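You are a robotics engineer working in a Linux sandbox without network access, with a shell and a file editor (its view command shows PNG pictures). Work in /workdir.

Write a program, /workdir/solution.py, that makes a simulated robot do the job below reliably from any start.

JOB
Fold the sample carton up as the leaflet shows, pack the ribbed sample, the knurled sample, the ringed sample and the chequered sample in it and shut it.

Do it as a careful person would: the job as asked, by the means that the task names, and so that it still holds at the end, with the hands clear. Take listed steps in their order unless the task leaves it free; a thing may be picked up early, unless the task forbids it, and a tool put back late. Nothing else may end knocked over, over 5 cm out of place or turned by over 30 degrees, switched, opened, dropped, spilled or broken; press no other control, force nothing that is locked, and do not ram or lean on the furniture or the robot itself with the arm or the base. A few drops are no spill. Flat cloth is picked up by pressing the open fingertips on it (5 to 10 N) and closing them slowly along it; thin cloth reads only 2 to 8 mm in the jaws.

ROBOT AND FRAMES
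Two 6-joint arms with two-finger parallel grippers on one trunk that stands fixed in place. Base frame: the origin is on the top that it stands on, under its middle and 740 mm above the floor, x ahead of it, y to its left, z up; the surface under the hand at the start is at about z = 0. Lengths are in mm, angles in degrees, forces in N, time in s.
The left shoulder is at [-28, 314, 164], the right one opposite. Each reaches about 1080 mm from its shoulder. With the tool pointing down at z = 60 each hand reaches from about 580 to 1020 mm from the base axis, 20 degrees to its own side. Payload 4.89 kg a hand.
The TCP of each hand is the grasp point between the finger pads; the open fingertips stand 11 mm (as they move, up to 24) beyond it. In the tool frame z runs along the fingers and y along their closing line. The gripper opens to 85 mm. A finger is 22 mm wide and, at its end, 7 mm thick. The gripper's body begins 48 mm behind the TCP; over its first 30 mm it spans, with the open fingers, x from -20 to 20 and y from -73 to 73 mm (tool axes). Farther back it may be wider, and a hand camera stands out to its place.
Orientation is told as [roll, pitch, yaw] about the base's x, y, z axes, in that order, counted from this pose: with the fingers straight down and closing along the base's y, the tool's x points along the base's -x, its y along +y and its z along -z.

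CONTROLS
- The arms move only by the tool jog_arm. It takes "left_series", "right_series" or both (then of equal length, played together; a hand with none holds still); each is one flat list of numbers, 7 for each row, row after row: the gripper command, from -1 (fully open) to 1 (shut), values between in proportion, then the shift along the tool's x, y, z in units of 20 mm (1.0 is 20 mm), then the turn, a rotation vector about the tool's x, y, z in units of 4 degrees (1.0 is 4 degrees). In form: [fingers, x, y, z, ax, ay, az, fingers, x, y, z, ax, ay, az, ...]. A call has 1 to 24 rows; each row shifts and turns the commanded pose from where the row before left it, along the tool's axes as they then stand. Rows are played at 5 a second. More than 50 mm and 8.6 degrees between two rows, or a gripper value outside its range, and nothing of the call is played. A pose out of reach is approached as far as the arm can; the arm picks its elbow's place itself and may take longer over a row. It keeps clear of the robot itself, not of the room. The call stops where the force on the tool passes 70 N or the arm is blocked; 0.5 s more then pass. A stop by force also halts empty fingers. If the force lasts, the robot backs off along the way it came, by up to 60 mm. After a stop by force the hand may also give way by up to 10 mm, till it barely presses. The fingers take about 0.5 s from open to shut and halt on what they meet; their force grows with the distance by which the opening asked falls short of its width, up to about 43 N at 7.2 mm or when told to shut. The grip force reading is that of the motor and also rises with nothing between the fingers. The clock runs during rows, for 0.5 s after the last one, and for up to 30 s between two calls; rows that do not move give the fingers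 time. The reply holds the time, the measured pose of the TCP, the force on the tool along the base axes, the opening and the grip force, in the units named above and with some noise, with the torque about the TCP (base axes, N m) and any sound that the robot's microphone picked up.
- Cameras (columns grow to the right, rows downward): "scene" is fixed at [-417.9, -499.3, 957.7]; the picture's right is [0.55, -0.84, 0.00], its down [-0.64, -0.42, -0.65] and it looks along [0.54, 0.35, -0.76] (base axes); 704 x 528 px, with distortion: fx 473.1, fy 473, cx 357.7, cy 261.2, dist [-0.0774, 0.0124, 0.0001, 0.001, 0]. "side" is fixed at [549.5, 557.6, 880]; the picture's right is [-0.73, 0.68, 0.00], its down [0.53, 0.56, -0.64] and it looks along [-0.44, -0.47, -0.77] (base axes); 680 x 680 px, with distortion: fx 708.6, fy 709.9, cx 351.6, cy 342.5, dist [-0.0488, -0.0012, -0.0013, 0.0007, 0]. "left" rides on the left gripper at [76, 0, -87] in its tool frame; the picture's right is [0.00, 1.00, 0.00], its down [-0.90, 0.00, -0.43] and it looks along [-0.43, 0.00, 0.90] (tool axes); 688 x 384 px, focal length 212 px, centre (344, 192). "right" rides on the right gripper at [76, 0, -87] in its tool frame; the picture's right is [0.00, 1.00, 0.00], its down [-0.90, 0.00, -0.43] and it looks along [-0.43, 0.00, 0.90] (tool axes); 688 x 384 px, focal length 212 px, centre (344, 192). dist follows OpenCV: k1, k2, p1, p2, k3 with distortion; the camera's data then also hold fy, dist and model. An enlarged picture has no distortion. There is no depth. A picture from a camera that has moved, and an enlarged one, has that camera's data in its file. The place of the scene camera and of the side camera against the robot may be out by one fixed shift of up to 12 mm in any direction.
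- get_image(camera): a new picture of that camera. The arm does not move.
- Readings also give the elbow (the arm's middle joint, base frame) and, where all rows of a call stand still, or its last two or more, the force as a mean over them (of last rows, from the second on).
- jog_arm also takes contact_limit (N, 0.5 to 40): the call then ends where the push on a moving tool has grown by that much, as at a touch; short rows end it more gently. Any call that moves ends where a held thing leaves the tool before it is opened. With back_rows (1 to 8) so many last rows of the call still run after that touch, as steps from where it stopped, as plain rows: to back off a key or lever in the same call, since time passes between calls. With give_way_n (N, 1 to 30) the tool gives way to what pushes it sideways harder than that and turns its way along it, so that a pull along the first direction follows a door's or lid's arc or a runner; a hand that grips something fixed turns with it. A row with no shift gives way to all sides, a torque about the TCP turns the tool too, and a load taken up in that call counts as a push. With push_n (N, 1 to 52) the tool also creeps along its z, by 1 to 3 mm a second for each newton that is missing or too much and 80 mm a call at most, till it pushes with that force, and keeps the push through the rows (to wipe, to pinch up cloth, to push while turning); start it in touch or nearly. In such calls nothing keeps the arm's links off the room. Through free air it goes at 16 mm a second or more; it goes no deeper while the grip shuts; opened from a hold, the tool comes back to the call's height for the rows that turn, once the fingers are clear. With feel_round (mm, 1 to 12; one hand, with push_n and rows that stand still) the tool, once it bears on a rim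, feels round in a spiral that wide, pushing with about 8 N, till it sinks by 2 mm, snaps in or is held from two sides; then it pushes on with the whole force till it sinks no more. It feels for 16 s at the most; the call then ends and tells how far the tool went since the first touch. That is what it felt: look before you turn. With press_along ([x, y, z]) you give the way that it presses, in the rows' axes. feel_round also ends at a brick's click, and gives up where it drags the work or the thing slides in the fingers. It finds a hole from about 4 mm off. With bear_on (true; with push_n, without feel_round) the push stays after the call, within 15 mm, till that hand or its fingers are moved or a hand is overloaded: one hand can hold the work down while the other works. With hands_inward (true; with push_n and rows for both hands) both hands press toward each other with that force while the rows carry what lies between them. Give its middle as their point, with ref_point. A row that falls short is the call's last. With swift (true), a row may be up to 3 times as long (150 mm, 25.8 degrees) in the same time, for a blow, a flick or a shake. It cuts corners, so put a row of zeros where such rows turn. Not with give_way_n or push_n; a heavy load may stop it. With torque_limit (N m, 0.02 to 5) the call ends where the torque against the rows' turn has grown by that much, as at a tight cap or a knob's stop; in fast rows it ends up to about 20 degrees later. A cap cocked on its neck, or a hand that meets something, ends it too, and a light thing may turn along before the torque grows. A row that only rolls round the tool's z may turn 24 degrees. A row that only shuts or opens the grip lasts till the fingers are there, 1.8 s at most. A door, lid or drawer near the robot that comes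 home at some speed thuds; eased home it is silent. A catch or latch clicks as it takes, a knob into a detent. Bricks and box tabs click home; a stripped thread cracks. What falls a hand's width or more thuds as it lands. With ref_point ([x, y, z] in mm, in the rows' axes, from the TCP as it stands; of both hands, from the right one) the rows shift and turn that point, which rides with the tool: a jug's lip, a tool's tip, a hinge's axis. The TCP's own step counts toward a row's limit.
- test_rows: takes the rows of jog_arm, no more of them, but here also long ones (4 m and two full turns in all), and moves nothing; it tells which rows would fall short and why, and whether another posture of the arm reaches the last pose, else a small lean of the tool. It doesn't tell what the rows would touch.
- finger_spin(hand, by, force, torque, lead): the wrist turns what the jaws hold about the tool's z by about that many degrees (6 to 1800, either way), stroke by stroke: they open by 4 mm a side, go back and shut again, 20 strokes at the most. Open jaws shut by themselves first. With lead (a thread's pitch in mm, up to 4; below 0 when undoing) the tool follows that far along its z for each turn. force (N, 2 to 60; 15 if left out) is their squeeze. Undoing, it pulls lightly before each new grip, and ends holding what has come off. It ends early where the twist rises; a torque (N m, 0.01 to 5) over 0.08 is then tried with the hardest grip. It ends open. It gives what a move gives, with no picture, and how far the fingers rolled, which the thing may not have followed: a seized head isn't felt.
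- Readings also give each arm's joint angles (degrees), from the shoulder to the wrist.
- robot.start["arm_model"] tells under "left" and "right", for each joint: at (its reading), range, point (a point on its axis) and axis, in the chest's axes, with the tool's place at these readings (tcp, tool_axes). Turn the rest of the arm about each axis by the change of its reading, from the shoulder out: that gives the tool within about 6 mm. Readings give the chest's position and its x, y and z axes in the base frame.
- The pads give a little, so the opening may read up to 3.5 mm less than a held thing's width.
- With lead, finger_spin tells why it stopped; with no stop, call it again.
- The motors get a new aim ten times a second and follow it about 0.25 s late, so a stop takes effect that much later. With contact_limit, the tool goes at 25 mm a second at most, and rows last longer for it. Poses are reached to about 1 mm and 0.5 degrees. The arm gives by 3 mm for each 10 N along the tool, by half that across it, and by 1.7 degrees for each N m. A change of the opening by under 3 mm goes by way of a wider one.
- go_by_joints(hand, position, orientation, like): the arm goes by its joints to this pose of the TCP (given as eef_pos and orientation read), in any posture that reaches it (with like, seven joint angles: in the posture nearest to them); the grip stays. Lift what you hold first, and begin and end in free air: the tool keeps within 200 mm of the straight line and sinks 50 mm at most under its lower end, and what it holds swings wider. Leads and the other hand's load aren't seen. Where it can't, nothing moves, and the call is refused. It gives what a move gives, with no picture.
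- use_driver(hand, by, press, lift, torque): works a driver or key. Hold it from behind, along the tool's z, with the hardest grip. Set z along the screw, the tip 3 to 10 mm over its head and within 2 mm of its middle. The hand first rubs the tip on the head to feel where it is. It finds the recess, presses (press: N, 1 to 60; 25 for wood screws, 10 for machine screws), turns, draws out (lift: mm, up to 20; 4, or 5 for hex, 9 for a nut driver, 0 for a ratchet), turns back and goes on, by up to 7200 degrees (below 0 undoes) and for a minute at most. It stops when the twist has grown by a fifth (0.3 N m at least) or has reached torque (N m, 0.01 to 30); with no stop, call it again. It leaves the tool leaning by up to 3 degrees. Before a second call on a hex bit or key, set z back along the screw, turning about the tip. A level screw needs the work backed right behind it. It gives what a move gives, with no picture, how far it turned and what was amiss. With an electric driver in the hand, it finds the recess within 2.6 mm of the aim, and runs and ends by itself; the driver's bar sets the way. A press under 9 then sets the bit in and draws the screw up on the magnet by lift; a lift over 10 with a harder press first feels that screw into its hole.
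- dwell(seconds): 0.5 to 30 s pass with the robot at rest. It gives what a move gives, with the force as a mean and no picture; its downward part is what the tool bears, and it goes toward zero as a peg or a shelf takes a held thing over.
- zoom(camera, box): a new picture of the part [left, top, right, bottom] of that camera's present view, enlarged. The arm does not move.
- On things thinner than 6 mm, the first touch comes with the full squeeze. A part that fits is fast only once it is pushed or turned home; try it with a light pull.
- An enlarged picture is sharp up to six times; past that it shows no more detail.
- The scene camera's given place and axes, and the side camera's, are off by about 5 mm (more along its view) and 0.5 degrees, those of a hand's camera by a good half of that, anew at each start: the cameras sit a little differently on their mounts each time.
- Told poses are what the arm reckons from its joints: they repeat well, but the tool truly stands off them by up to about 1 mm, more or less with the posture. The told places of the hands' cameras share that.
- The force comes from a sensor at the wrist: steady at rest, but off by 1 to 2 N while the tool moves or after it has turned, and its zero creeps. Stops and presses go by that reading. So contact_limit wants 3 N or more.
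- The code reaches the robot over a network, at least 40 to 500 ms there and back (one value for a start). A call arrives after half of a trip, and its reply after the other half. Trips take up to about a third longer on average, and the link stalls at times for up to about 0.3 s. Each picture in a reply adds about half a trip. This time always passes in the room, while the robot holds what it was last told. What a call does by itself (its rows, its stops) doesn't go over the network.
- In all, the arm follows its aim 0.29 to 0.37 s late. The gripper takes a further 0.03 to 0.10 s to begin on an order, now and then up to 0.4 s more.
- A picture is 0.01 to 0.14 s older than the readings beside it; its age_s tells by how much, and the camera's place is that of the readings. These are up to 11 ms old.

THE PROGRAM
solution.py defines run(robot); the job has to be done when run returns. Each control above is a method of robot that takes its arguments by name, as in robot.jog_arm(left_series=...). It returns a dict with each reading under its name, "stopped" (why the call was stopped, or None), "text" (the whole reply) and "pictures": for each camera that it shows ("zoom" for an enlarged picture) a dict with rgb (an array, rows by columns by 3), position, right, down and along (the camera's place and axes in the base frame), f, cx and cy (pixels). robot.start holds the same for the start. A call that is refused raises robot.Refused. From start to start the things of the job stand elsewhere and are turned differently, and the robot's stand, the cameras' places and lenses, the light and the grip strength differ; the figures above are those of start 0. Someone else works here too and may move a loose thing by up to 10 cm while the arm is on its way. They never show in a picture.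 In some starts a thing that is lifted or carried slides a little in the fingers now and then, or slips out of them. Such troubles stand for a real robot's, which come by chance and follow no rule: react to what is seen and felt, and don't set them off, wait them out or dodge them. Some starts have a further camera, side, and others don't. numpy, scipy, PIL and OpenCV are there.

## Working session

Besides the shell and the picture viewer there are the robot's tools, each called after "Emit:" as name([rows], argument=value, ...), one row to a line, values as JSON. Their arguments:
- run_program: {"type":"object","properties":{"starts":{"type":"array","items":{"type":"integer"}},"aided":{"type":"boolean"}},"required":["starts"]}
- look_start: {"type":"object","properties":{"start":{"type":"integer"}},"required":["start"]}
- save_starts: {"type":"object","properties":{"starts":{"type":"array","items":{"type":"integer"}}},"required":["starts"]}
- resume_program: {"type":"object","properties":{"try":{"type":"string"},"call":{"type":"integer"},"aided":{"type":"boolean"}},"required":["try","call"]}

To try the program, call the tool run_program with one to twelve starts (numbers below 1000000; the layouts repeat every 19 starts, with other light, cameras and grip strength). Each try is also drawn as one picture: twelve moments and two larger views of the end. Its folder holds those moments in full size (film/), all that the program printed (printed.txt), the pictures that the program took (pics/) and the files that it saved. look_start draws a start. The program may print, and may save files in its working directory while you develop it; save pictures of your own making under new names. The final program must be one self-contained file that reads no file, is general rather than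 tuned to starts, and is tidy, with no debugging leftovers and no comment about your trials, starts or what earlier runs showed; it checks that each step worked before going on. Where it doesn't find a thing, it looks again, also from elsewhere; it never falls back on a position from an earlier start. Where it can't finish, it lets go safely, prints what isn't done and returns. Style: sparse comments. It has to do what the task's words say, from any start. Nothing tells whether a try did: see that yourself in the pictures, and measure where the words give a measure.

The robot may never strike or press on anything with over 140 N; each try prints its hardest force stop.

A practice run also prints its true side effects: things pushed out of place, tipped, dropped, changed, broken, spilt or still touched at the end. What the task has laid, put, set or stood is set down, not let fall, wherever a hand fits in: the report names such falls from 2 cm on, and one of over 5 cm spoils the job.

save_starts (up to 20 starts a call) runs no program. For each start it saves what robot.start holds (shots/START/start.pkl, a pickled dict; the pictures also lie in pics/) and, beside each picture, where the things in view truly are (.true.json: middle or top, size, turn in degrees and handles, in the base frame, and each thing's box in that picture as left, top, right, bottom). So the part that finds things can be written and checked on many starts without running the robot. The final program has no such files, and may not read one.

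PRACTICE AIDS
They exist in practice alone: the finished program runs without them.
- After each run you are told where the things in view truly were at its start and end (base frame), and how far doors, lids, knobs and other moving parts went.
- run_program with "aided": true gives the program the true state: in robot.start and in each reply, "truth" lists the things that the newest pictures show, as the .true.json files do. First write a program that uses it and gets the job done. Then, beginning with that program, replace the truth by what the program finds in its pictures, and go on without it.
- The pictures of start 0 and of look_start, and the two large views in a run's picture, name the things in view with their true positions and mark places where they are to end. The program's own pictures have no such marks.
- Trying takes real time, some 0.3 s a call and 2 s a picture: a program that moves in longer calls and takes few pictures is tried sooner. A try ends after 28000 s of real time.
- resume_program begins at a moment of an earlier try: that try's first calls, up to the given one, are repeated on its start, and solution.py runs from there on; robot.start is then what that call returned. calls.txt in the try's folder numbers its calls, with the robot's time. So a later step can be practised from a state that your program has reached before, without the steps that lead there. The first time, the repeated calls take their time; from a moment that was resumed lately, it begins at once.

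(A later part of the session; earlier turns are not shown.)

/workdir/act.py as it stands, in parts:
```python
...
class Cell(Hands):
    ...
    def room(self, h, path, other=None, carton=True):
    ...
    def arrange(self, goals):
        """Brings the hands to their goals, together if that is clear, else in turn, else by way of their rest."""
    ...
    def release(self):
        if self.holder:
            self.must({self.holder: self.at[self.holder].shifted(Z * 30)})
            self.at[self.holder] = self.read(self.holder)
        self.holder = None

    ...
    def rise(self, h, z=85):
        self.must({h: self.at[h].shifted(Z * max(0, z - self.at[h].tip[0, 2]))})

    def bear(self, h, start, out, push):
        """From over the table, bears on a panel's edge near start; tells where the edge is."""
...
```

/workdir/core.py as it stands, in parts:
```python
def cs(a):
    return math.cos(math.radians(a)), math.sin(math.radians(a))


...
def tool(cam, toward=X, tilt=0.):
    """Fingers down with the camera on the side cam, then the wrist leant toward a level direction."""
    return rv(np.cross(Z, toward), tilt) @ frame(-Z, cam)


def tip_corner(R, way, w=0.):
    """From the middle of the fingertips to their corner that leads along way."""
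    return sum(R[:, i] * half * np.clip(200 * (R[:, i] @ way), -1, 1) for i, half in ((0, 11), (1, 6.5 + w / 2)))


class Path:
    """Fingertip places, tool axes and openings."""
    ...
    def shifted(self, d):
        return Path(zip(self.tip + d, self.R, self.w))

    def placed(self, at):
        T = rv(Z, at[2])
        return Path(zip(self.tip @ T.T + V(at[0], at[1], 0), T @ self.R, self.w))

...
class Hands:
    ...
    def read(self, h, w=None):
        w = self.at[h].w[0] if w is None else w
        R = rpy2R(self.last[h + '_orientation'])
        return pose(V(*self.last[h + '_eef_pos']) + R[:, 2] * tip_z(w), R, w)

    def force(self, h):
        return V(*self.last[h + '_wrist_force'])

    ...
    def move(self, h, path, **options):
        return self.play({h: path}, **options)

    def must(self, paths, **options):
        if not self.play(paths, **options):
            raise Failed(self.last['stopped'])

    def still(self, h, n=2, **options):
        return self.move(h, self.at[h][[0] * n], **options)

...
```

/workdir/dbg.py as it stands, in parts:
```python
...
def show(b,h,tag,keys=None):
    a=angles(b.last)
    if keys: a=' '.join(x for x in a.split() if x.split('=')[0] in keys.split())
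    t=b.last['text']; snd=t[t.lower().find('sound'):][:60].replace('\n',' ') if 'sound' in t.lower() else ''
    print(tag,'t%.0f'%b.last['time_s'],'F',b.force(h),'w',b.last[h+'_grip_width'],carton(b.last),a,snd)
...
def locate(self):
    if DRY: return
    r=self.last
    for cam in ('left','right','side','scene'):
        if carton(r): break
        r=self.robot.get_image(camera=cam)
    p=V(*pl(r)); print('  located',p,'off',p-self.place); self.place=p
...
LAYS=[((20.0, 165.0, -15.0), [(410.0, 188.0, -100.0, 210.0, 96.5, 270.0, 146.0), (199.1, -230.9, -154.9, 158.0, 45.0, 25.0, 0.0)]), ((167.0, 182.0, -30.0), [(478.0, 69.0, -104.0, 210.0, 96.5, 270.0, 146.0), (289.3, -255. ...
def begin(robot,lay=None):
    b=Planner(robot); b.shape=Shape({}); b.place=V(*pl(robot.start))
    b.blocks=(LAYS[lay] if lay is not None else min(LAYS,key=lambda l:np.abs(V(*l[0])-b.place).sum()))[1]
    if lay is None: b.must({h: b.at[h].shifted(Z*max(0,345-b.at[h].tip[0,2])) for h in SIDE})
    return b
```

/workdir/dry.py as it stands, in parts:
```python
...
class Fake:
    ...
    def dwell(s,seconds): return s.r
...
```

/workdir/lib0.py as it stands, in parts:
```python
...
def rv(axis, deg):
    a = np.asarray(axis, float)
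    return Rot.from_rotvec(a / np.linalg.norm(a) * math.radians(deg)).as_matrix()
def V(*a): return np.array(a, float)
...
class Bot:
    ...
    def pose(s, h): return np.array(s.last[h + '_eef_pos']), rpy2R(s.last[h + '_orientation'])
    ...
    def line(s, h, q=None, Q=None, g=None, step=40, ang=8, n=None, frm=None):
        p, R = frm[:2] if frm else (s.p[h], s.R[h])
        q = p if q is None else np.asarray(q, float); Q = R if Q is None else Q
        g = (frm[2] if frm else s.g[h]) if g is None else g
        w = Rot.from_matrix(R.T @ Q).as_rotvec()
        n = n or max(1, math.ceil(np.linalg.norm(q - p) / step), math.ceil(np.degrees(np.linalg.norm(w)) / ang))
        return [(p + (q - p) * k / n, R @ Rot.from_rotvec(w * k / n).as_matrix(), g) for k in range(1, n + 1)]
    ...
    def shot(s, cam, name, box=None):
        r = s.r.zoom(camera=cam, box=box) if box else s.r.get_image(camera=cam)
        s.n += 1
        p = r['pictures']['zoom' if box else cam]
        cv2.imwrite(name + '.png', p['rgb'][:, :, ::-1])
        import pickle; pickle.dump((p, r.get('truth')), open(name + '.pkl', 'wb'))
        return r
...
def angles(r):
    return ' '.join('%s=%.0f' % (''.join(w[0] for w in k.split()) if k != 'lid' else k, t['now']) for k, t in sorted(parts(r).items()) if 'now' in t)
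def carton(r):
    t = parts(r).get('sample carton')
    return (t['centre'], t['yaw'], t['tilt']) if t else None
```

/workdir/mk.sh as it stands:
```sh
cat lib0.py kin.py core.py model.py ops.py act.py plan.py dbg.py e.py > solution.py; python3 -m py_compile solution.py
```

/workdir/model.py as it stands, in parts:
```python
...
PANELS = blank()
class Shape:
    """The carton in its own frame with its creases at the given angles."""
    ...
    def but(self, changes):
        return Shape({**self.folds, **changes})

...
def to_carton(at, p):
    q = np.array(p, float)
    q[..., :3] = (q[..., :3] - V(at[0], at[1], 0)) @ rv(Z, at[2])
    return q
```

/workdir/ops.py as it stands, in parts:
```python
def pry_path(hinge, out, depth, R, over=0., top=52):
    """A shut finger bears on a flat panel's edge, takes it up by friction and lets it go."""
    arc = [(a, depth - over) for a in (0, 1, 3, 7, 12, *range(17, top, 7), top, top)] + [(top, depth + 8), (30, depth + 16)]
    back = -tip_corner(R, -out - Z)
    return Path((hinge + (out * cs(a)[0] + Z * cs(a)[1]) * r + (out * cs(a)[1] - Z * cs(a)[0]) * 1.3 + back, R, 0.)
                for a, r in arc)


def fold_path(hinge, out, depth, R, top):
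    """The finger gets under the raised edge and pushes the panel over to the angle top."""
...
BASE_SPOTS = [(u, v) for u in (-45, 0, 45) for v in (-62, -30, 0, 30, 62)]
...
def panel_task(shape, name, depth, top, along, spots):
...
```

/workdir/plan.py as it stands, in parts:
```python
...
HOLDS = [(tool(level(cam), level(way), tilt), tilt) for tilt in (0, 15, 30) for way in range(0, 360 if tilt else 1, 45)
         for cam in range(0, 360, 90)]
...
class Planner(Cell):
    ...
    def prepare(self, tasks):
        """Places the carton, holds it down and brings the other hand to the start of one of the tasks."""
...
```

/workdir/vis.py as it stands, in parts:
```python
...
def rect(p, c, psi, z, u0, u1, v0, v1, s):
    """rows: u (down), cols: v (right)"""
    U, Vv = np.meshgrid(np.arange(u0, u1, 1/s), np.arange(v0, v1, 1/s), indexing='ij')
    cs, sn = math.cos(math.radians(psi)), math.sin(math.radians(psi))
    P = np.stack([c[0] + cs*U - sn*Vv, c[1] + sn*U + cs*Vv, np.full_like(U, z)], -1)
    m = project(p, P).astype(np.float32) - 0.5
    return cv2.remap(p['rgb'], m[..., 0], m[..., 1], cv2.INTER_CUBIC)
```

```bash
cd /workdir && cat > e.py <<'E'
def run(robot):
    b=Planner(robot); b.blocks=LAYS[1][1]; b.place=V(207,102,-43); b.holder='right'; W='left'
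    b.at[W]=b.read(W,0.); T=rv(Z,b.place[2])
    def sh(tag):
        A=dict(x.split('=') for x in angles(b.last).split()); t=b.last['text']
        print(tag,to_carton(b.place,b.read(W).tip[0])[1:],(T.T@b.force(W))[1:],b.last[W+'_grip_width'],*[A.get(k) for k in 'fw wt iw ls lfe'.split()],[l for l in t.split('\n') if 'click' in l or 'sound' in l] or '')
    def go(P,cuts):
        P=P.placed(b.place).shifted(d); cuts=[0,*cuts,len(P)]
        for i,j in zip(cuts,cuts[1:]):
            b.must({W:P[i:j]}); sh(j)
    u=0; R=tool(Y)
    def arc(pts,R=R): return Path((V(u,86.5+11+r*cs(a)[0],max(0,r*cs(a)[1]-s)+.2),R,0.) for a,r,s in pts)
    g=arc([(0,106.2,0)]).placed(b.place); g1=g.shifted(T@Y*8+Z*4)
    b.must({W:b.at[W].shifted(Z*30)}); b.must({W:g1.shifted(Z*30)+g1}); b.at[W]=b.read(W)
    d,over=b.bear(W,g,T@Y,12)
    A=[(a,np.interp(a,[0,18],[103.4,102.2]),0) for a in (0,.5,1,2,4,6,9,12,15,18,18,18,15,12,9,6,4)]
    go(arc(A+[(4,110,0),(0,110,0),(0,110,0)]),[8,12,17])
    B=[(a,np.interp(a,[0,18],[104.2,103.2]),4) for a in (0,3,4,6,9,12,16,20,25,30,35,40,46,52,58,58,58)]
    go(arc(B+[(50,106,8),(35,112,12),(20,120,20),(0,120,0)]),[2,6,8,10,12,14,17])
    R=tool(-X); way=lambda a: Y*cs(a)[0]+Z*cs(a)[1]; steps=[(V(u,208,2),R,0.)]
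    for bb in (28,36,44,52,60,70,80,*range(90,211,8)):
        f=np.interp(bb,[28,114],[16,90]); t=np.interp(bb,[28,114,180],[6,12,70]); r=np.interp(bb,[90,114,180,210],[47.2,34,34,30])
        p=V(u,86.5,1.5)+way(f)*51.5+way(f+t)*7.5+way(bb)*r+way(bb-90)*1.5
        w=np.interp(bb,[146,180],[0,50]); p+=Y*(np.interp(bb,[90,130],[12.5,6.5])+w/2)-Z*np.interp(bb,[90,114],[19,0])
        steps.append((V(*p[:2],max(p[2],2)),R,w))
    P=Path(steps+[(V(u,83,z),R,w) for z,w in ((28,48),(20,46),(14,44),(12,30),(12,18),(12,6))])
    go(P,[1,5,9,12,15,18,21,24,25,26,27,28,29])
    b.still(W,3); sh('end')
    b.must({W:pose(b.at[W].tip[0],b.at[W].R[0],30)[[0,0,0]]}); b.rise(W,90); sh('up'); shot(robot,'left','l')
E
sh mk.sh
```

```text
(no output)
```

Emit:
resume_program(try="026_start1", call=65, aided=true)

```text
start 1: the program ran to its end; ended at 246 s after 36 calls; force stops 0; side effects: parcel is still touched; picture: runs/033_start1/film.png
truly, at the start (base frame, mm): sample carton middle [167.0, 182.0, 2.0], turned 150.0 degrees; ribbed sample middle [179.0, -278.0, 16.0], turned -75.0 degrees; sample carton inside top [166.0, 180.0, 3.0], turned 150.0 degrees; knurled sample middle [254.0, -263.0, 16.0], turned -80.0 degrees; ringed sample middle [328.0, -247.0, 16.0], turned -76.0 degrees; chequered sample middle [402.0, -231.0, 16.0], turned -80.0 degrees; sample carton leaflet middle [478.0, 69.0, 133.0], turned -104.0 degrees; sample carton left front ear middle [316.0, 227.0, 2.0], turned to -0.0 degrees (shut 90.0, open 0.0); sample carton left side middle [260.0, 129.0, 2.0], turned to -0.0 degrees (shut 90.0, open 0.0)
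truly, at the end (base frame, mm): sample carton middle [210.0, 107.0, 1.0], turned 137.0 degrees; ribbed sample middle [179.0, -278.0, 16.0], turned -75.0 degrees; sample carton inside top [209.0, 106.0, 3.0], turned 137.0 degrees; knurled sample middle [254.0, -263.0, 16.0], turned -80.0 degrees; ringed sample middle [328.0, -247.0, 16.0], turned -76.0 degrees; chequered sample middle [402.0, -231.0, 16.0], turned -80.0 degrees; sample carton inner wall middle [276.0, 177.0, 58.0], turned to 67.9 degrees (shut 90.0, open 0.0); sample carton right back ear middle [108.0, 85.0, 32.0], turned to 83.4 degrees (shut 90.0, open 0.0); sample carton wall top middle [292.0, 194.0, 45.0], turned to 36.4 degrees (shut 90.0, open 0.0); sample carton back wall middle [133.0, 26.0, 2.0], turned to 0.3 degrees (shut 90.0, open 0.0); sample carton left back ear middle [193.0, 4.0, 32.0], turned to 83.1 degrees (shut 90.0, open 0.0); sample carton right side middle [147.0, 167.0, 27.0], turned to 78.1 degrees (shut 90.0, open 0.0); sample carton front wall middle [281.0, 182.0, 21.0], turned to 50.9 degrees (shut 90.0, open 0.0); sample carton left front ear middle [311.0, 130.0, 32.0], turned to 84.9 degrees (shut 90.0, open 0.0); sample carton left side middle [273.0, 48.0, 27.0], turned to 78.5 degrees (shut 90.0, open 0.0); sample carton right front ear middle [227.0, 210.0, 33.0], turned to 84.8 degrees (shut 90.0, open 0.0)
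truly, parts that move: sample carton left front ear turns from 90 (shut) to 0 (open) degrees: -0 at the start, -0 to 115.2 on the way, 84.9 at the end; sample carton left side turns from 90 (shut) to 0 (open) degrees: -0 at the start, -0 to 92.1 on the way, 78.5 at the end; sample carton inner wall turns from 90 (shut) to 0 (open) degrees: 0.1 at the start, 0.1 to 118.2 on the way, 67.9 at the end; sample carton right back ear turns from 90 (shut) to 0 (open) degrees: 83.5 at the start, 83.4 to 83.5 on the way, 83.4 at the end; sample carton back wall turns from 90 (shut) to 0 (open) degrees: 0.3 at the start, 0.1 to 0.4 on the way, 0.3 at the end; sample carton left back ear turns from 90 (shut) to 0 (open) degrees: 83.1 at the start, 83.1 to 83.1 on the way, 83.1 at the end; sample carton wall top turns from 90 (shut) to 0 (open) degrees: -0.2 at the start, -0.2 to 74.7 on the way, 36.4 at the end; sample carton right side turns from 90 (shut) to 0 (open) degrees: 78.1 at the start, 76.8 to 92.1 on the way, 78.1 at the end
  bear dz -0.3 True felt 16.0 is [1.3 0.3 0.5]
8 [202.   21.7] [6.6 0.3] 0.0 6 6 5 78 84 
12 [198.9  32.3] [7.3 0.8] 0.0 9 9 8 78 84 
17 [204.3   7.8] [7.  0.2] 0.0 1 3 3 78 84 
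20 [209.4   0.1] [-0.2 -0.4] 0.0 1 1 1 78 84 
2 [204.9   1.2] [ 3.7 -0.3] 0.0 2 1 1 78 84 
6 [202.6  17.6] [ 5.7 -0.2] 0.0 7 5 4 78 84 
8 [198.4  31.4] [6.  0.5] 0.0 11 9 8 78 84 
10 [190.3  48. ] [ 3.8 -0.4] 0.0 18 12 10 78 84 
12 [179.8  62.9] [5.1 1.6] 0.0 27 13 12 78 84 
14 [164.   77.2] [3.3 0.9] 0.0 39 13 12 78 84 
17 [154.6  83.4] [ 1.8 -0.4] 0.0 48 10 10 78 84 
21 [219.4   0. ] [ 0.2 -0.2] 0.0 20 1 1 78 84 
1 [210.1   1.2] [ 5.9 -1. ] 0.0 20 1 1 78 84 
5 [177.8  55.1] [ 8.2 -0.6] 0.0 39 5 4 78 84 
9 [122.5  84.5] [ 6.5 -1.8] 0.0 71 8 7 78 84 
12 [83.4 91.9] [ 7.1 -1.1] 0.0 92 9 8 77 97 
15 [66.7 84.5] [7.2 2.7] 0.0 94 22 13 77 109 
18 [68.4 71.1] [5.1 4.5] 23.9 94 48 12 76 111 
21 [78.1 56.9] [1.8 8.6] 51.2 91 63 26 84 115 
24 [83.5 47.6] [-1.5 16.3] 51.9 86 75 34 92 109 
25 [79.5 40.2] [-11.4  36.3] 51.9 91 32 89 92 107 
26 [77.3 26.8] [-21.9  20. ] 52.8 89 24 106 92 100 
27 [76.3 22.2] [-22.1  23.5] 51.7 89 23 112 92 98 
28 [77.6 20.5] [-17.5  33.7] 47.6 90 24 117 92 96 
29 [87.7 15.1] [15.   7.1] 19.6 90 62 115 88 90 
30 [89.2 13.9] [21.1  2.3] 9.7 90 61 118 88 90 
end [88.9 13.9] [20.6  2.5] 9.7 90 61 118 88 90 
up [84.8 89.9] [ 5.5 -1.2] 30.4 51 36 68 79 85
```

```bash
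cd /workdir
tail -4 runs/033_start1/calls.txt; cat > e.py <<'E'
def run(robot):
    b=Planner(robot); b.blocks=LAYS[1][1]; b.place=V(210,107,-43); b.holder='right'; T=rv(Z,b.place[2])
    b.shape=Shape({'front':90,'top':90,'inner':90,**{('side',s):90 for s in (1,-1)},**{('ear',s,t):85 for s in (1,-1) for t in (1,-1)}})
    def sh(tag,W):
        A=dict(x.split('=') for x in angles(b.last).split()); t=b.last['text']
        print(tag,to_carton(b.place,b.read(W).tip[0]),(T.T@b.force(W)),b.last['left_grip_width'],*[A.get(k) for k in 'fw wt iw ls rs lfe rfe'.split()],[l for l in t.split('\n') if 'click' in l or 'sound' in l] or '')
    b.at['left']=b.read('left',6.); b.at['right']=b.read('right',0.)
    b.release(); b.rise('right',90); sh('rel','left')
    R=b.at['left'].R[0]
    best=None
    for ul in (50,-50):
      for tl in (0,15,30):
        L=pose(V(ul,83,12),tool(-X,X*np.sign(ul),tl),13).placed(b.place)
        for R,tilt in HOLDS:
          for ur in (35,55):
            P=pose(V(-np.sign(ul)*ur,81,58)-tip_corner(R,-Z),R).placed(b.place)
            r=min(b.room('right',P,L,False)[0],b.room('left',L,P,False)[0],20)-tilt/10-tl/10-ur/20
            if best is None or r>best[0]: best=r,L,P,ul,tl,tilt,ur
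    r,L,P=best[:3]; print(r,best[3:])
    b.must({'left':pose(b.at['left'].tip[0],b.at['left'].R[0],16)[[0,0]]+L[[0,0]]}); sh('moved','left')
    b.place=None; b.arrange({'right':P.shifted(Z*8)}); b.place=V(210,107,-43)
    for z in (0,-4,-8,-11,-14):
        b.must({'right':P.shifted(Z*z)[[0,0]]}); sh(z,'right')
    b.must({'left':pose(L.tip[0],L.R[0],8)[[0,0,0]]}); sh('sq','right')
    shot(robot,'side','s')
    b.must({'left':pose(L.tip[0],L.R[0],30)[[0,0,0]]}); sh('open','right')
    b.rise('right',90); sh('up','right'); b.rise('left',90); sh('up','left'); shot(robot,'left','l')
E
sh mk.sh
```

```text
98 243.5 s jog_arm
99 244.8 s jog_arm
100 245.9 s jog_arm
101 246.0 s get_image
```

Emit:
resume_program(try="033_start1", call=98, aided=true)

```text
start 1: the program ran to its end; ended at 269 s after 16 calls; force stops 0; side effects: parcel front is still touched; parcel inner is still touched; picture: runs/034_start1/film.png
truly, at the start (base frame, mm): sample carton middle [167.0, 182.0, 2.0], turned 150.0 degrees; ribbed sample middle [179.0, -278.0, 16.0], turned -75.0 degrees; sample carton inside top [166.0, 180.0, 3.0], turned 150.0 degrees; knurled sample middle [254.0, -263.0, 16.0], turned -80.0 degrees; ringed sample middle [328.0, -247.0, 16.0], turned -76.0 degrees; chequered sample middle [402.0, -231.0, 16.0], turned -80.0 degrees; sample carton leaflet middle [478.0, 69.0, 133.0], turned -104.0 degrees; sample carton left front ear middle [316.0, 227.0, 2.0], turned to -0.0 degrees (shut 90.0, open 0.0); sample carton left side middle [260.0, 129.0, 2.0], turned to -0.0 degrees (shut 90.0, open 0.0)
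truly, at the end (base frame, mm): sample carton middle [179.0, 151.0, 61.0], turned 137.0 degrees; ribbed sample middle [179.0, -278.0, 16.0], turned -75.0 degrees; sample carton inside top [177.0, 149.0, 62.0], turned 137.0 degrees; ringed sample middle [328.0, -247.0, 16.0], turned -76.0 degrees; sample carton inner wall middle [221.0, 196.0, 108.0], turned to 99.9 degrees (shut 90.0, open 0.0); sample carton front wall middle [234.0, 209.0, 104.0], turned to 88.1 degrees (shut 90.0, open 0.0); sample carton wall top middle [229.0, 204.0, 131.0], turned to 50.8 degrees (shut 90.0, open 0.0); sample carton right front ear middle [192.0, 243.0, 104.0], turned to 89.4 degrees (shut 90.0, open 0.0); sample carton left side middle [236.0, 90.0, 86.0], turned to 87.2 degrees (shut 90.0, open 0.0); sample carton right side middle [115.0, 203.0, 86.0], turned to 87.2 degrees (shut 90.0, open 0.0); sample carton left back ear middle [157.0, 47.0, 69.0], turned to 82.9 degrees (shut 90.0, open 0.0); sample carton right back ear middle [77.0, 122.0, 69.0], turned to 83.3 degrees (shut 90.0, open 0.0); sample carton leaflet middle [478.0, 69.0, 133.0], turned -104.0 degrees; sample carton back wall middle [104.0, 70.0, 38.0], turned to 1.1 degrees (shut 90.0, open 0.0); sample carton lid middle [32.0, -7.0, 21.0], turned to 1.7 degrees (shut 90.0, open 0.0); sample carton left lid wing middle [100.0, -75.0, 21.0], turned to 0.6 degrees (shut 90.0, open 0.0)
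truly, parts that move: sample carton left front ear turns from 90 (shut) to 0 (open) degrees: -0 at the start, -0 to 115.2 on the way, 89.4 at the end; sample carton left side turns from 90 (shut) to 0 (open) degrees: -0 at the start, -0 to 92.1 on the way, 87.2 at the end; sample carton inner wall turns from 90 (shut) to 0 (open) degrees: 0.1 at the start, 0.1 to 118.8 on the way, 99.9 at the end; sample carton right back ear turns from 90 (shut) to 0 (open) degrees: 83.5 at the start, 83.3 to 83.5 on the way, 83.3 at the end; sample carton back wall turns from 90 (shut) to 0 (open) degrees: 0.3 at the start, -0.3 to 1.1 on the way, 1.1 at the end; sample carton left back ear turns from 90 (shut) to 0 (open) degrees: 83.1 at the start, 82.9 to 83.1 on the way, 82.9 at the end; sample carton wall top turns from 90 (shut) to 0 (open) degrees: -0.2 at the start, -0.2 to 74.7 on the way, 50.8 at the end; sample carton right side turns from 90 (shut) to 0 (open) degrees: 78.1 at the start, 76.8 to 92.1 on the way, 87.2 at the end
rel [ 2.1 79.  13.7] [-2.1  7.7  4.9] 9.2 90 61 118 88 88 90 90 
15.75 (-50, 0, 15, 55)
moved [-51.3  78.5  10.2] [-1.4  5.8  0.1] 12.7 90 60 116 88 88 90 90 
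0 [44.2 80.2 61.1] [-1.   1.8 -3.6] 12.7 90 60 116 88 88 90 90 
-4 [44.2 80.2 56.7] [-0.8  1.4 -2.6] 12.7 90 60 116 88 88 90 90 
-8 [44.  80.5 53.3] [-0.6  2.  -3.1] 12.7 90 60 116 88 88 90 90 
-11 [44.2 80.3 50.1] [-1.1  2.  -3.1] 12.7 90 60 116 88 88 90 90 
-14 [44.2 80.3 47. ] [-0.7  1.9 -3.5] 12.7 90 60 116 88 88 90 90 
sq [44.2 80.3 47.3] [-1.1  1.5 -3.1] 9.2 90 61 119 88 88 90 90 
open [44.2 80.3 47.2] [-0.8  1.6 -3. ] 30.8 88 53 100 88 88 89 89 
up [44.2 80.2 90.4] [-0.5  1.6 -3.4] 30.8 88 53 100 88 87 89 89 
up [-51.4  79.4  88.2] [-1.2  5.3 -2. ] 30.8 88 51 100 87 87 89 89
```

```bash
cd /workdir && python3 - <<'E'
s=open('e.py').read()
s=s.replace("    b.release(); b.rise('right',90); sh('rel','left')\n","")
s=s.replace("sh('moved','left')\n","sh('moved','left')\n    b.release(); b.rise('right',90); sh('rel','left'); print(carton(b.last))\n")
s=s.replace("b.rise('right',90); sh('up','right'); b.rise('left',90); sh('up','left'); shot(robot,'left','l')","b.rise('right',90); sh('up','right'); shot(robot,'right','l')")
open('e.py','w').write(s)
E
sh mk.sh
```

```text
(no output)
```

Emit:
resume_program(try="033_start1", call=98, aided=true)

```text
start 1: the program ran to its end; ended at 268 s after 16 calls; force stops 0; side effects: none; picture: runs/035_start1/film.png
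truly, at the start (base frame, mm): sample carton middle [167.0, 182.0, 2.0], turned 150.0 degrees; ribbed sample middle [179.0, -278.0, 16.0], turned -75.0 degrees; sample carton inside top [166.0, 180.0, 3.0], turned 150.0 degrees; knurled sample middle [254.0, -263.0, 16.0], turned -80.0 degrees; ringed sample middle [328.0, -247.0, 16.0], turned -76.0 degrees; chequered sample middle [402.0, -231.0, 16.0], turned -80.0 degrees; sample carton leaflet middle [478.0, 69.0, 133.0], turned -104.0 degrees; sample carton left front ear middle [316.0, 227.0, 2.0], turned to -0.0 degrees (shut 90.0, open 0.0); sample carton left side middle [260.0, 129.0, 2.0], turned to -0.0 degrees (shut 90.0, open 0.0)
truly, at the end (base frame, mm): sample carton middle [211.0, 112.0, 2.0], turned 140.0 degrees; ribbed sample middle [179.0, -278.0, 16.0], turned -75.0 degrees; sample carton inside top [210.0, 111.0, 3.0], turned 140.0 degrees; ringed sample middle [328.0, -247.0, 16.0], turned -76.0 degrees; sample carton right front ear middle [224.0, 210.0, 28.0], turned to 89.6 degrees (shut 90.0, open 0.0); sample carton inner wall middle [262.0, 173.0, 29.0], turned to 106.3 degrees (shut 90.0, open 0.0); sample carton front wall middle [267.0, 179.0, 27.0], turned to 89.7 degrees (shut 90.0, open 0.0); sample carton wall top middle [265.0, 176.0, 54.0], turned to 72.5 degrees (shut 90.0, open 0.0); sample carton right side middle [148.0, 164.0, 27.0], turned to 88.5 degrees (shut 90.0, open 0.0); sample carton left side middle [274.0, 59.0, 27.0], turned to 88.5 degrees (shut 90.0, open 0.0); sample carton right back ear middle [115.0, 80.0, 28.0], turned to 83.3 degrees (shut 90.0, open 0.0); sample carton left back ear middle [197.0, 11.0, 28.0], turned to 83.0 degrees (shut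 90.0, open 0.0); sample carton leaflet middle [478.0, 69.0, 133.0], turned -104.0 degrees; sample carton back wall middle [140.0, 26.0, 2.0], turned to -0.1 degrees (shut 90.0, open 0.0); sample carton lid middle [71.0, -57.0, 2.0], turned to 0.1 degrees (shut 90.0, open 0.0); sample carton right lid wing middle [-5.0, 3.0, 2.0], turned to 0.2 degrees (shut 90.0, open 0.0)
truly, parts that move: sample carton left front ear turns from 90 (shut) to 0 (open) degrees: -0 at the start, -0 to -0 on the way, -0 at the end; sample carton left side turns from 90 (shut) to 0 (open) degrees: -0 at the start, -0 to 88.5 on the way, 88.5 at the end; sample carton inner wall turns from 90 (shut) to 0 (open) degrees: 118.2 at the start, 103.8 to 119.6 on the way, 106.3 at the end; sample carton front wall turns from 90 (shut) to 0 (open) degrees: 90.5 at the start, 89.4 to 90.5 on the way, 89.7 at the end; sample carton wall top turns from 90 (shut) to 0 (open) degrees: 61.3 at the start, 58.4 to 73.6 on the way, 72.5 at the end; sample carton right front ear turns from 90 (shut) to 0 (open) degrees: 90 at the start, 89.6 to 90 on the way, 89.6 at the end; sample carton right back ear turns from 90 (shut) to 0 (open) degrees: 83.4 at the start, 83.3 to 83.4 on the way, 83.3 at the end; sample carton left back ear turns from 90 (shut) to 0 (open) degrees: 83.1 at the start, 83 to 83.1 on the way, 83 at the end
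15.75 (-50, 0, 15, 55)
  slip-stop 5
moved [-49.   83.2  12.3] [ 0.9  2.7 -1.9] 13.6 90 60 120 88 88 None 90 
rel [-49.3  84.1  12.5] [-1.8  5.7 -1.5] 13.6 90 59 115 88 88 None 90 
([209.0, 113.0, 2.0], 138.0, 0)
0 [44.8 80.3 61. ] [-0.9  1.7 -3.4] 13.6 90 59 115 88 88 None 90 
-4 [45.  80.5 58.4] [-1.2  1.   0.4] 13.6 90 59 115 88 88 None 90 
-8 [44.8 81.  57. ] [0.2 0.3 7.7] 13.6 90 63 111 88 88 None 90 
-11 [44.7 80.9 56. ] [ 0.6 -1.9 11.3] 14.0 90 69 105 88 88 None 90 
-14 [44.8 81.4 55.2] [-1.1 -3.9 16.7] 14.0 89 71 104 88 88 None 90 
sq [45.  79.7 51.6] [ 1.3 -5.4  9. ] 10.4 90 73 107 88 88 None 90 
open [44.9 81.1 51.6] [ 0.  -1.2  8.3] 30.0 90 74 105 88 88 None 90 
up [44.5 80.2 90.2] [-0.5  1.6 -3.4] 30.0 90 72 106 88 88 None 90
```

```bash
cd /workdir && tail -3 runs/035_start1/calls.txt; cat > e.py <<'E'
def run(robot):
    b=Planner(robot); b.blocks=LAYS[1][1]; b.place=V(211,112,-40); T=rv(Z,b.place[2])
    b.shape=Shape({'front':90,'top':90,'inner':90,**{('side',s):90 for s in (1,-1)},**{('ear',s,t):85 for s in (1,-1) for t in (1,-1)}})
    def sh(tag,W):
        A=dict(x.split('=') for x in angles(b.last).split()); t=b.last['text']
        print(tag,to_carton(b.place,b.read(W).tip[0]),(T.T@b.force(W)),*[A.get(k) for k in 'fw wt iw ls rs lfe rfe'.split()],carton(b.last),[l for l in t.split('\n') if not l.startswith(('left','right','chest','time'))])
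    b.at['left']=b.read('left',30.); b.at['right']=b.read('right',0.)
    b.must({'right':b.at['right'].shifted(V(0,-120,40))}); b.rise('left',90); sh('up','left'); print(list(b.last))
    shot(robot,'left','l0')
    P=pose(V(0,82,58),tool(-X)).placed(b.place)
    b.must({'left':P.shifted(Z*32)+P[[0,0,0]]})
    for z in (-4,-8,-12,-16,-19):
        b.must({'left':P.shifted(Z*z)[[0,0,0]]}); sh(z,'left')
    b.rise('left',130); sh('up','left'); shot(robot,'left','l'); shot(robot,'left','z',[244,120,444,320])
E
sh mk.sh
```

```text
112 266.9 s jog_arm
113 267.9 s jog_arm
114 268.0 s get_image
```

Emit:
resume_program(try="035_start1", call=113, aided=true)

```text
start 1: the program ran to its end; ended at 280 s after 12 calls; force stops 0; side effects: none; picture: runs/036_start1/film.png
truly, at the start (base frame, mm): sample carton middle [167.0, 182.0, 2.0], turned 150.0 degrees; ribbed sample middle [179.0, -278.0, 16.0], turned -75.0 degrees; sample carton inside top [166.0, 180.0, 3.0], turned 150.0 degrees; knurled sample middle [254.0, -263.0, 16.0], turned -80.0 degrees; ringed sample middle [328.0, -247.0, 16.0], turned -76.0 degrees; chequered sample middle [402.0, -231.0, 16.0], turned -80.0 degrees; sample carton leaflet middle [478.0, 69.0, 133.0], turned -104.0 degrees; sample carton left front ear middle [316.0, 227.0, 2.0], turned to -0.0 degrees (shut 90.0, open 0.0); sample carton left side middle [260.0, 129.0, 2.0], turned to -0.0 degrees (shut 90.0, open 0.0)
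truly, at the end (base frame, mm): sample carton middle [212.0, 112.0, 2.0], turned 140.0 degrees; ribbed sample middle [179.0, -278.0, 16.0], turned -75.0 degrees; sample carton inside top [211.0, 111.0, 3.0], turned 140.0 degrees; knurled sample middle [254.0, -263.0, 16.0], turned -80.0 degrees; ringed sample middle [328.0, -247.0, 16.0], turned -76.0 degrees; sample carton wall top middle [265.0, 176.0, 53.0], turned to 90.2 degrees (shut 90.0, open 0.0); sample carton inner wall middle [263.0, 173.0, 27.0], turned to 89.0 degrees (shut 90.0, open 0.0); sample carton front wall middle [267.0, 179.0, 27.0], turned to 89.4 degrees (shut 90.0, open 0.0); sample carton left side middle [275.0, 60.0, 27.0], turned to 89.3 degrees (shut 90.0, open 0.0); sample carton left back ear middle [197.0, 11.0, 27.0], turned to 83.0 degrees (shut 90.0, open 0.0); sample carton right side middle [149.0, 164.0, 27.0], turned to 89.3 degrees (shut 90.0, open 0.0); sample carton leaflet middle [478.0, 69.0, 133.0], turned -104.0 degrees; sample carton right back ear middle [115.0, 79.0, 27.0], turned to 83.3 degrees (shut 90.0, open 0.0); sample carton back wall middle [140.0, 25.0, 2.0], turned to -0.2 degrees (shut 90.0, open 0.0); sample carton left lid wing middle [144.0, -121.0, 2.0], turned to 0.6 degrees (shut 90.0, open 0.0); sample carton lid middle [72.0, -57.0, 2.0], turned to 0.1 degrees (shut 90.0, open 0.0)
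truly, parts that move: sample carton left front ear turns from 90 (shut) to 0 (open) degrees: -0 at the start, -0 to -0 on the way, -0 at the end; sample carton left side turns from 90 (shut) to 0 (open) degrees: -0 at the start, -0 to 89.3 on the way, 89.3 at the end; sample carton inner wall turns from 90 (shut) to 0 (open) degrees: 118.2 at the start, 89 to 119.6 on the way, 89 at the end; sample carton front wall turns from 90 (shut) to 0 (open) degrees: 90.5 at the start, 89.4 to 90.5 on the way, 89.4 at the end; sample carton wall top turns from 90 (shut) to 0 (open) degrees: 61.3 at the start, 58.4 to 91.3 on the way, 90.2 at the end; sample carton right front ear turns from 90 (shut) to 0 (open) degrees: 90 at the start, 89.6 to 90 on the way, 89.6 at the end; sample carton right back ear turns from 90 (shut) to 0 (open) degrees: 83.4 at the start, 83.3 to 83.4 on the way, 83.3 at the end; sample carton left back ear turns from 90 (shut) to 0 (open) degrees: 83.1 at the start, 83 to 83.1 on the way, 83 at the end
up [-42.6  82.   89.6] [-1.8  5.4 -0.8] 90 72 106 88 88 None 90 ([211.0, 112.0, 2.0], 140.0, 0) []
['stopped', 'text', 'time_s', 'left_eef_pos', 'left_orientation', 'left_wrist_force', 'left_moment', 'left_grip_width', 'left_gripper_force', 'left_joint angles', 'left_elbow', 'right_eef_pos', 'right_orientation', 'right_wrist_force', 'right_moment', 'right_grip_width', 'right_gripper_force', 'right_joint angles', 'right_elbow', "left joints allow a turn about the tool's z of", 'chest position', 'chest axes', 'truth', 'pictures']
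-4 [-0.5 81.9 55.4] [-2.6  5.5  4.8] 90 73 106 88 88 None None ([211.0, 112.0, 2.0], 140.0, 0) []
-8 [-0.4 81.9 54.6] [-4.9  5.1 12.6] 90 79 100 89 89 None None ([211.0, 112.0, 2.0], 140.0, 0) []
-12 [-0.4 82.  54.3] [-8.4  4.8 23.1] 90 81 98 89 89 None None ([211.0, 112.0, 2.0], 140.0, 0) ['heard: click, click']
-16 [-0.  81.8 53.4] [-11.1   3.4  32.8] 90 89 92 89 89 None None ([211.0, 112.0, 2.0], 140.0, 0) []
-19 [-0.1 82.6 53. ] [-9.9  3.1 39.6] 90 91 89 89 89 None None ([212.0, 112.0, 3.0], 140.0, 1) []
up [ -0.5  82.  129.2] [-1.8  6.2 -1.6] 89 90 89 89 89 None None ([212.0, 112.0, 2.0], 140.0, 0) []
```

```bash
cd /workdir
tail -3 runs/036_start1/calls.txt; cat > e.py <<'E'
def run(robot):
    b=begin(robot)
    for s,top,dw in ((1,152,10),(-1,162,10)):
        task,W,way=b.prepare([panel_task(b.shape,('side',s),50,top,(0,30,-30,60,-60),[x for x in BASE_SPOTS if x[0]*s<=0])])
        K='ls lfe lbe fw bw' if s>0 else 'rs rfe rbe fw bw'
        out, args = PANELS[task.name][2], way['args']
        d, over = b.bear(W, pry_path(*args).placed(b.place)[0], rv(Z, b.place[2]) @ out, 17)
        fold = fold_path(*args, way['top']).placed(b.place).shifted(d)
        b.move(W, pry_path(*args, over).placed(b.place).shifted(d) + fold[0]); show(b, W, '  pried', K)
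        b.move(W, fold[1:-1]); show(b, W, '  over', K)
        b.move(W, fold[[-1]*3]); show(b, W, '  over', K)
        for _ in range(2): b.last=robot.dwell(seconds=dw/2); show(b, W, '  dwell', K)
        b.move(W, fold[[-3, -5, -7, -8, -9]] + fold[-9].shifted(rv(Z, b.place[2]) @ out * 6 + Z * 50)); show(b,W,'  done',K)
        b.last=robot.dwell(seconds=10); b.still(W); show(b,W,'  later',K)
        b.shape=b.shape.but({task.name:85}); b.locate()
E
sh mk.sh
```

```text
123 279.8 s jog_arm
124 279.9 s get_image
125 280.1 s zoom
```

Emit:
run_program(starts=[1], aided=true)

```text
start 1: the program ran to its end; ended at 106 s after 35 calls; force stops 0; side effects: parcel is still touched; picture: runs/037_start1/film.png
truly, at the start (base frame, mm): sample carton middle [167.0, 182.0, 2.0], turned 150.0 degrees; ribbed sample middle [179.0, -278.0, 16.0], turned -75.0 degrees; sample carton inside top [166.0, 180.0, 3.0], turned 150.0 degrees; knurled sample middle [254.0, -263.0, 16.0], turned -80.0 degrees; ringed sample middle [328.0, -247.0, 16.0], turned -76.0 degrees; chequered sample middle [402.0, -231.0, 16.0], turned -80.0 degrees; sample carton leaflet middle [478.0, 69.0, 133.0], turned -104.0 degrees; sample carton left front ear middle [316.0, 227.0, 2.0], turned to -0.0 degrees (shut 90.0, open 0.0); sample carton left side middle [260.0, 129.0, 2.0], turned to -0.0 degrees (shut 90.0, open 0.0)
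truly, at the end (base frame, mm): sample carton middle [171.0, 185.0, 1.0], turned 150.0 degrees; ribbed sample middle [179.0, -278.0, 16.0], turned -75.0 degrees; sample carton inside top [170.0, 183.0, 3.0], turned 150.0 degrees; knurled sample middle [254.0, -263.0, 16.0], turned -80.0 degrees; ringed sample middle [328.0, -247.0, 16.0], turned -76.0 degrees; chequered sample middle [402.0, -231.0, 16.0], turned -80.0 degrees; sample carton left back ear middle [192.0, 44.0, 26.0], turned to -10.3 degrees (shut 90.0, open 0.0); sample carton back wall middle [115.0, 88.0, 2.0], turned to 0.5 degrees (shut 90.0, open 0.0); sample carton left side middle [243.0, 143.0, 27.0], turned to 86.1 degrees (shut 90.0, open 0.0); sample carton right side middle [102.0, 225.0, 27.0], turned to 92.3 degrees (shut 90.0, open 0.0); sample carton right back ear middle [34.0, 140.0, 28.0], turned to -32.6 degrees (shut 90.0, open 0.0); sample carton lid middle [61.0, -5.0, 2.0], turned to -0.5 degrees (shut 90.0, open 0.0); sample carton right front ear middle [142.0, 326.0, 28.0], turned to -32.6 degrees (shut 90.0, open 0.0); sample carton left lid wing middle [143.0, -57.0, 2.0], turned to 0.0 degrees (shut 90.0, open 0.0); sample carton left front ear middle [304.0, 237.0, 27.0], turned to -10.3 degrees (shut 90.0, open 0.0); sample carton front wall middle [228.0, 282.0, 2.0], turned to 0.0 degrees (shut 90.0, open 0.0)
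truly, parts that move: sample carton left front ear turns from 90 (shut) to 0 (open) degrees: -0 at the start, -24.3 to -0 on the way, -10.3 at the end; sample carton left side turns from 90 (shut) to 0 (open) degrees: -0 at the start, -0 to 144.9 on the way, 86.1 at the end; sample carton left back ear turns from 90 (shut) to 0 (open) degrees: 0 at the start, -24.3 to 0.1 on the way, -10.3 at the end; sample carton front wall turns from 90 (shut) to 0 (open) degrees: -0 at the start, -0 to -0 on the way, 0 at the end; sample carton back wall turns from 90 (shut) to 0 (open) degrees: -0 at the start, -0 to 0.5 on the way, 0.5 at the end; sample carton wall top turns from 90 (shut) to 0 (open) degrees: -0 at the start, -0 to -0 on the way, -0 at the end; sample carton inner wall turns from 90 (shut) to 0 (open) degrees: -0 at the start, -0 to -0 on the way, -0 at the end; sample carton left lid wing turns from 90 (shut) to 0 (open) degrees: 0 at the start, 0 to 0 on the way, 0 at the end
plan ('side', 1) left [167. 182. -30.] cost 0 room 24 [] t 1
  bear dz -0.5 True felt 15.2 is [0.1 1.6 1.3]
  pried t27 F [ 0.4 -0.5 -0.1] w 0.0 ([167.0, 183.0, 1.0], 151.0, 0) bw=0 fw=0 lbe=0 lfe=-0 ls=20 
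  over t30 F [ 3.8 -4.7  5.1] w 0.0 ([167.0, 184.0, 1.0], 151.0, 0) bw=0 fw=0 lbe=-3 lfe=-3 ls=136 
  over t32 F [ 6.2 -4.8  9.1] w 0.0 ([167.0, 184.0, 1.0], 151.0, 0) bw=0 fw=0 lbe=-17 lfe=-17 ls=143 
  dwell t38 F [ 5.5 -4.2  7.2] w 0.0 ([167.0, 184.0, 1.0], 151.0, 0) bw=0 fw=0 lbe=-23 lfe=-23 ls=145 
  dwell t43 F [ 5.7 -3.2  7. ] w 0.0 ([167.0, 184.0, 1.0], 151.0, 0) bw=0 fw=0 lbe=-24 lfe=-24 ls=145 
  done t45 F [ 0.1  0.2 -0.5] w 0.0 ([167.0, 184.0, 1.0], 151.0, 0) bw=0 fw=0 lbe=-10 lfe=-10 ls=86 
  later t57 F [ 0.1 -0.1 -0.2] w 0.0 ([167.0, 184.0, 1.0], 151.0, 0) bw=0 fw=0 lbe=-10 lfe=-10 ls=86 
  located [167. 184. -29.] off [0. 2. 1.]
plan ('side', -1) left [167. 184. -29.] cost 15 room 11 [] t 57
  bear dz -0.7 True felt 14.0 is [ 0.6  0.9 -0.8]
  pried t76 F [-0.2 -0.2 -0.4] w 0.0 ([169.0, 184.0, 1.0], 151.0, 0) bw=0 fw=0 rbe=0 rfe=0 rs=6 
  over t80 F [-6.2  4.5 10.8] w 0.0 ([172.0, 184.0, 1.0], 150.0, 0) bw=0 fw=0 rbe=-10 rfe=-10 rs=140 
  over t81 F [-6.4  5.9 17.6] w 0.0 ([172.0, 184.0, 1.0], 150.0, 0) bw=0 fw=0 rbe=-37 rfe=-37 rs=150 
  dwell t86 F [-1.6  2.5  8.7] w 0.0 ([172.0, 184.0, 1.0], 150.0, 0) bw=0 fw=0 rbe=-59 rfe=-59 rs=155 
  dwell t92 F [-1.5  2.2  8.7] w 0.0 ([172.0, 184.0, 1.0], 150.0, 0) bw=0 fw=0 rbe=-60 rfe=-60 rs=155 
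  done t94 F [ 0.4 -0.1 -0.5] w 0.0 ([171.0, 184.0, 1.0], 150.0, 0) bw=0 fw=0 rbe=-33 rfe=-33 rs=92 
  later t106 F [ 0.1  0.  -0.3] w 0.0 ([171.0, 185.0, 1.0], 150.0, 0) bw=0 fw=0 rbe=-33 rfe=-33 rs=92 
  located [171. 185. -30.] off [ 4.  1. -1.]
```

```bash
cd /workdir
cat > tmp/table.py <<'E'
import sys; sys.path.insert(0,'/workdir')
import pickle,cv2,numpy as np,vis
out=[]
for i in (1,6,14):
    s=pickle.load(open(f'/workdir/shots/{i}/start.pkl','rb'))
    for c in ('scene','side'):
        im=vis.rect(s['pictures'][c],(0,0),0,0,-250,750,-600,900,.35)[:,:,::-1].copy()
        for x in range(-200,751,100): cv2.line(im,(0,int((x+250)*.35)),(8 if x else 999,int((x+250)*.35)),(0,0,255),1)
        for y in range(-600,900,100): cv2.line(im,(int((y+600)*.35),0),(int((y+600)*.35),8 if y else 999),(0,0,255),1)
        out.append(im)
cv2.imwrite('/workdir/tmp/v.png',np.vstack([np.hstack(out[0::2]),np.hstack(out[1::2])]))
E
python3 tmp/table.py
```

```text
(no output)
```

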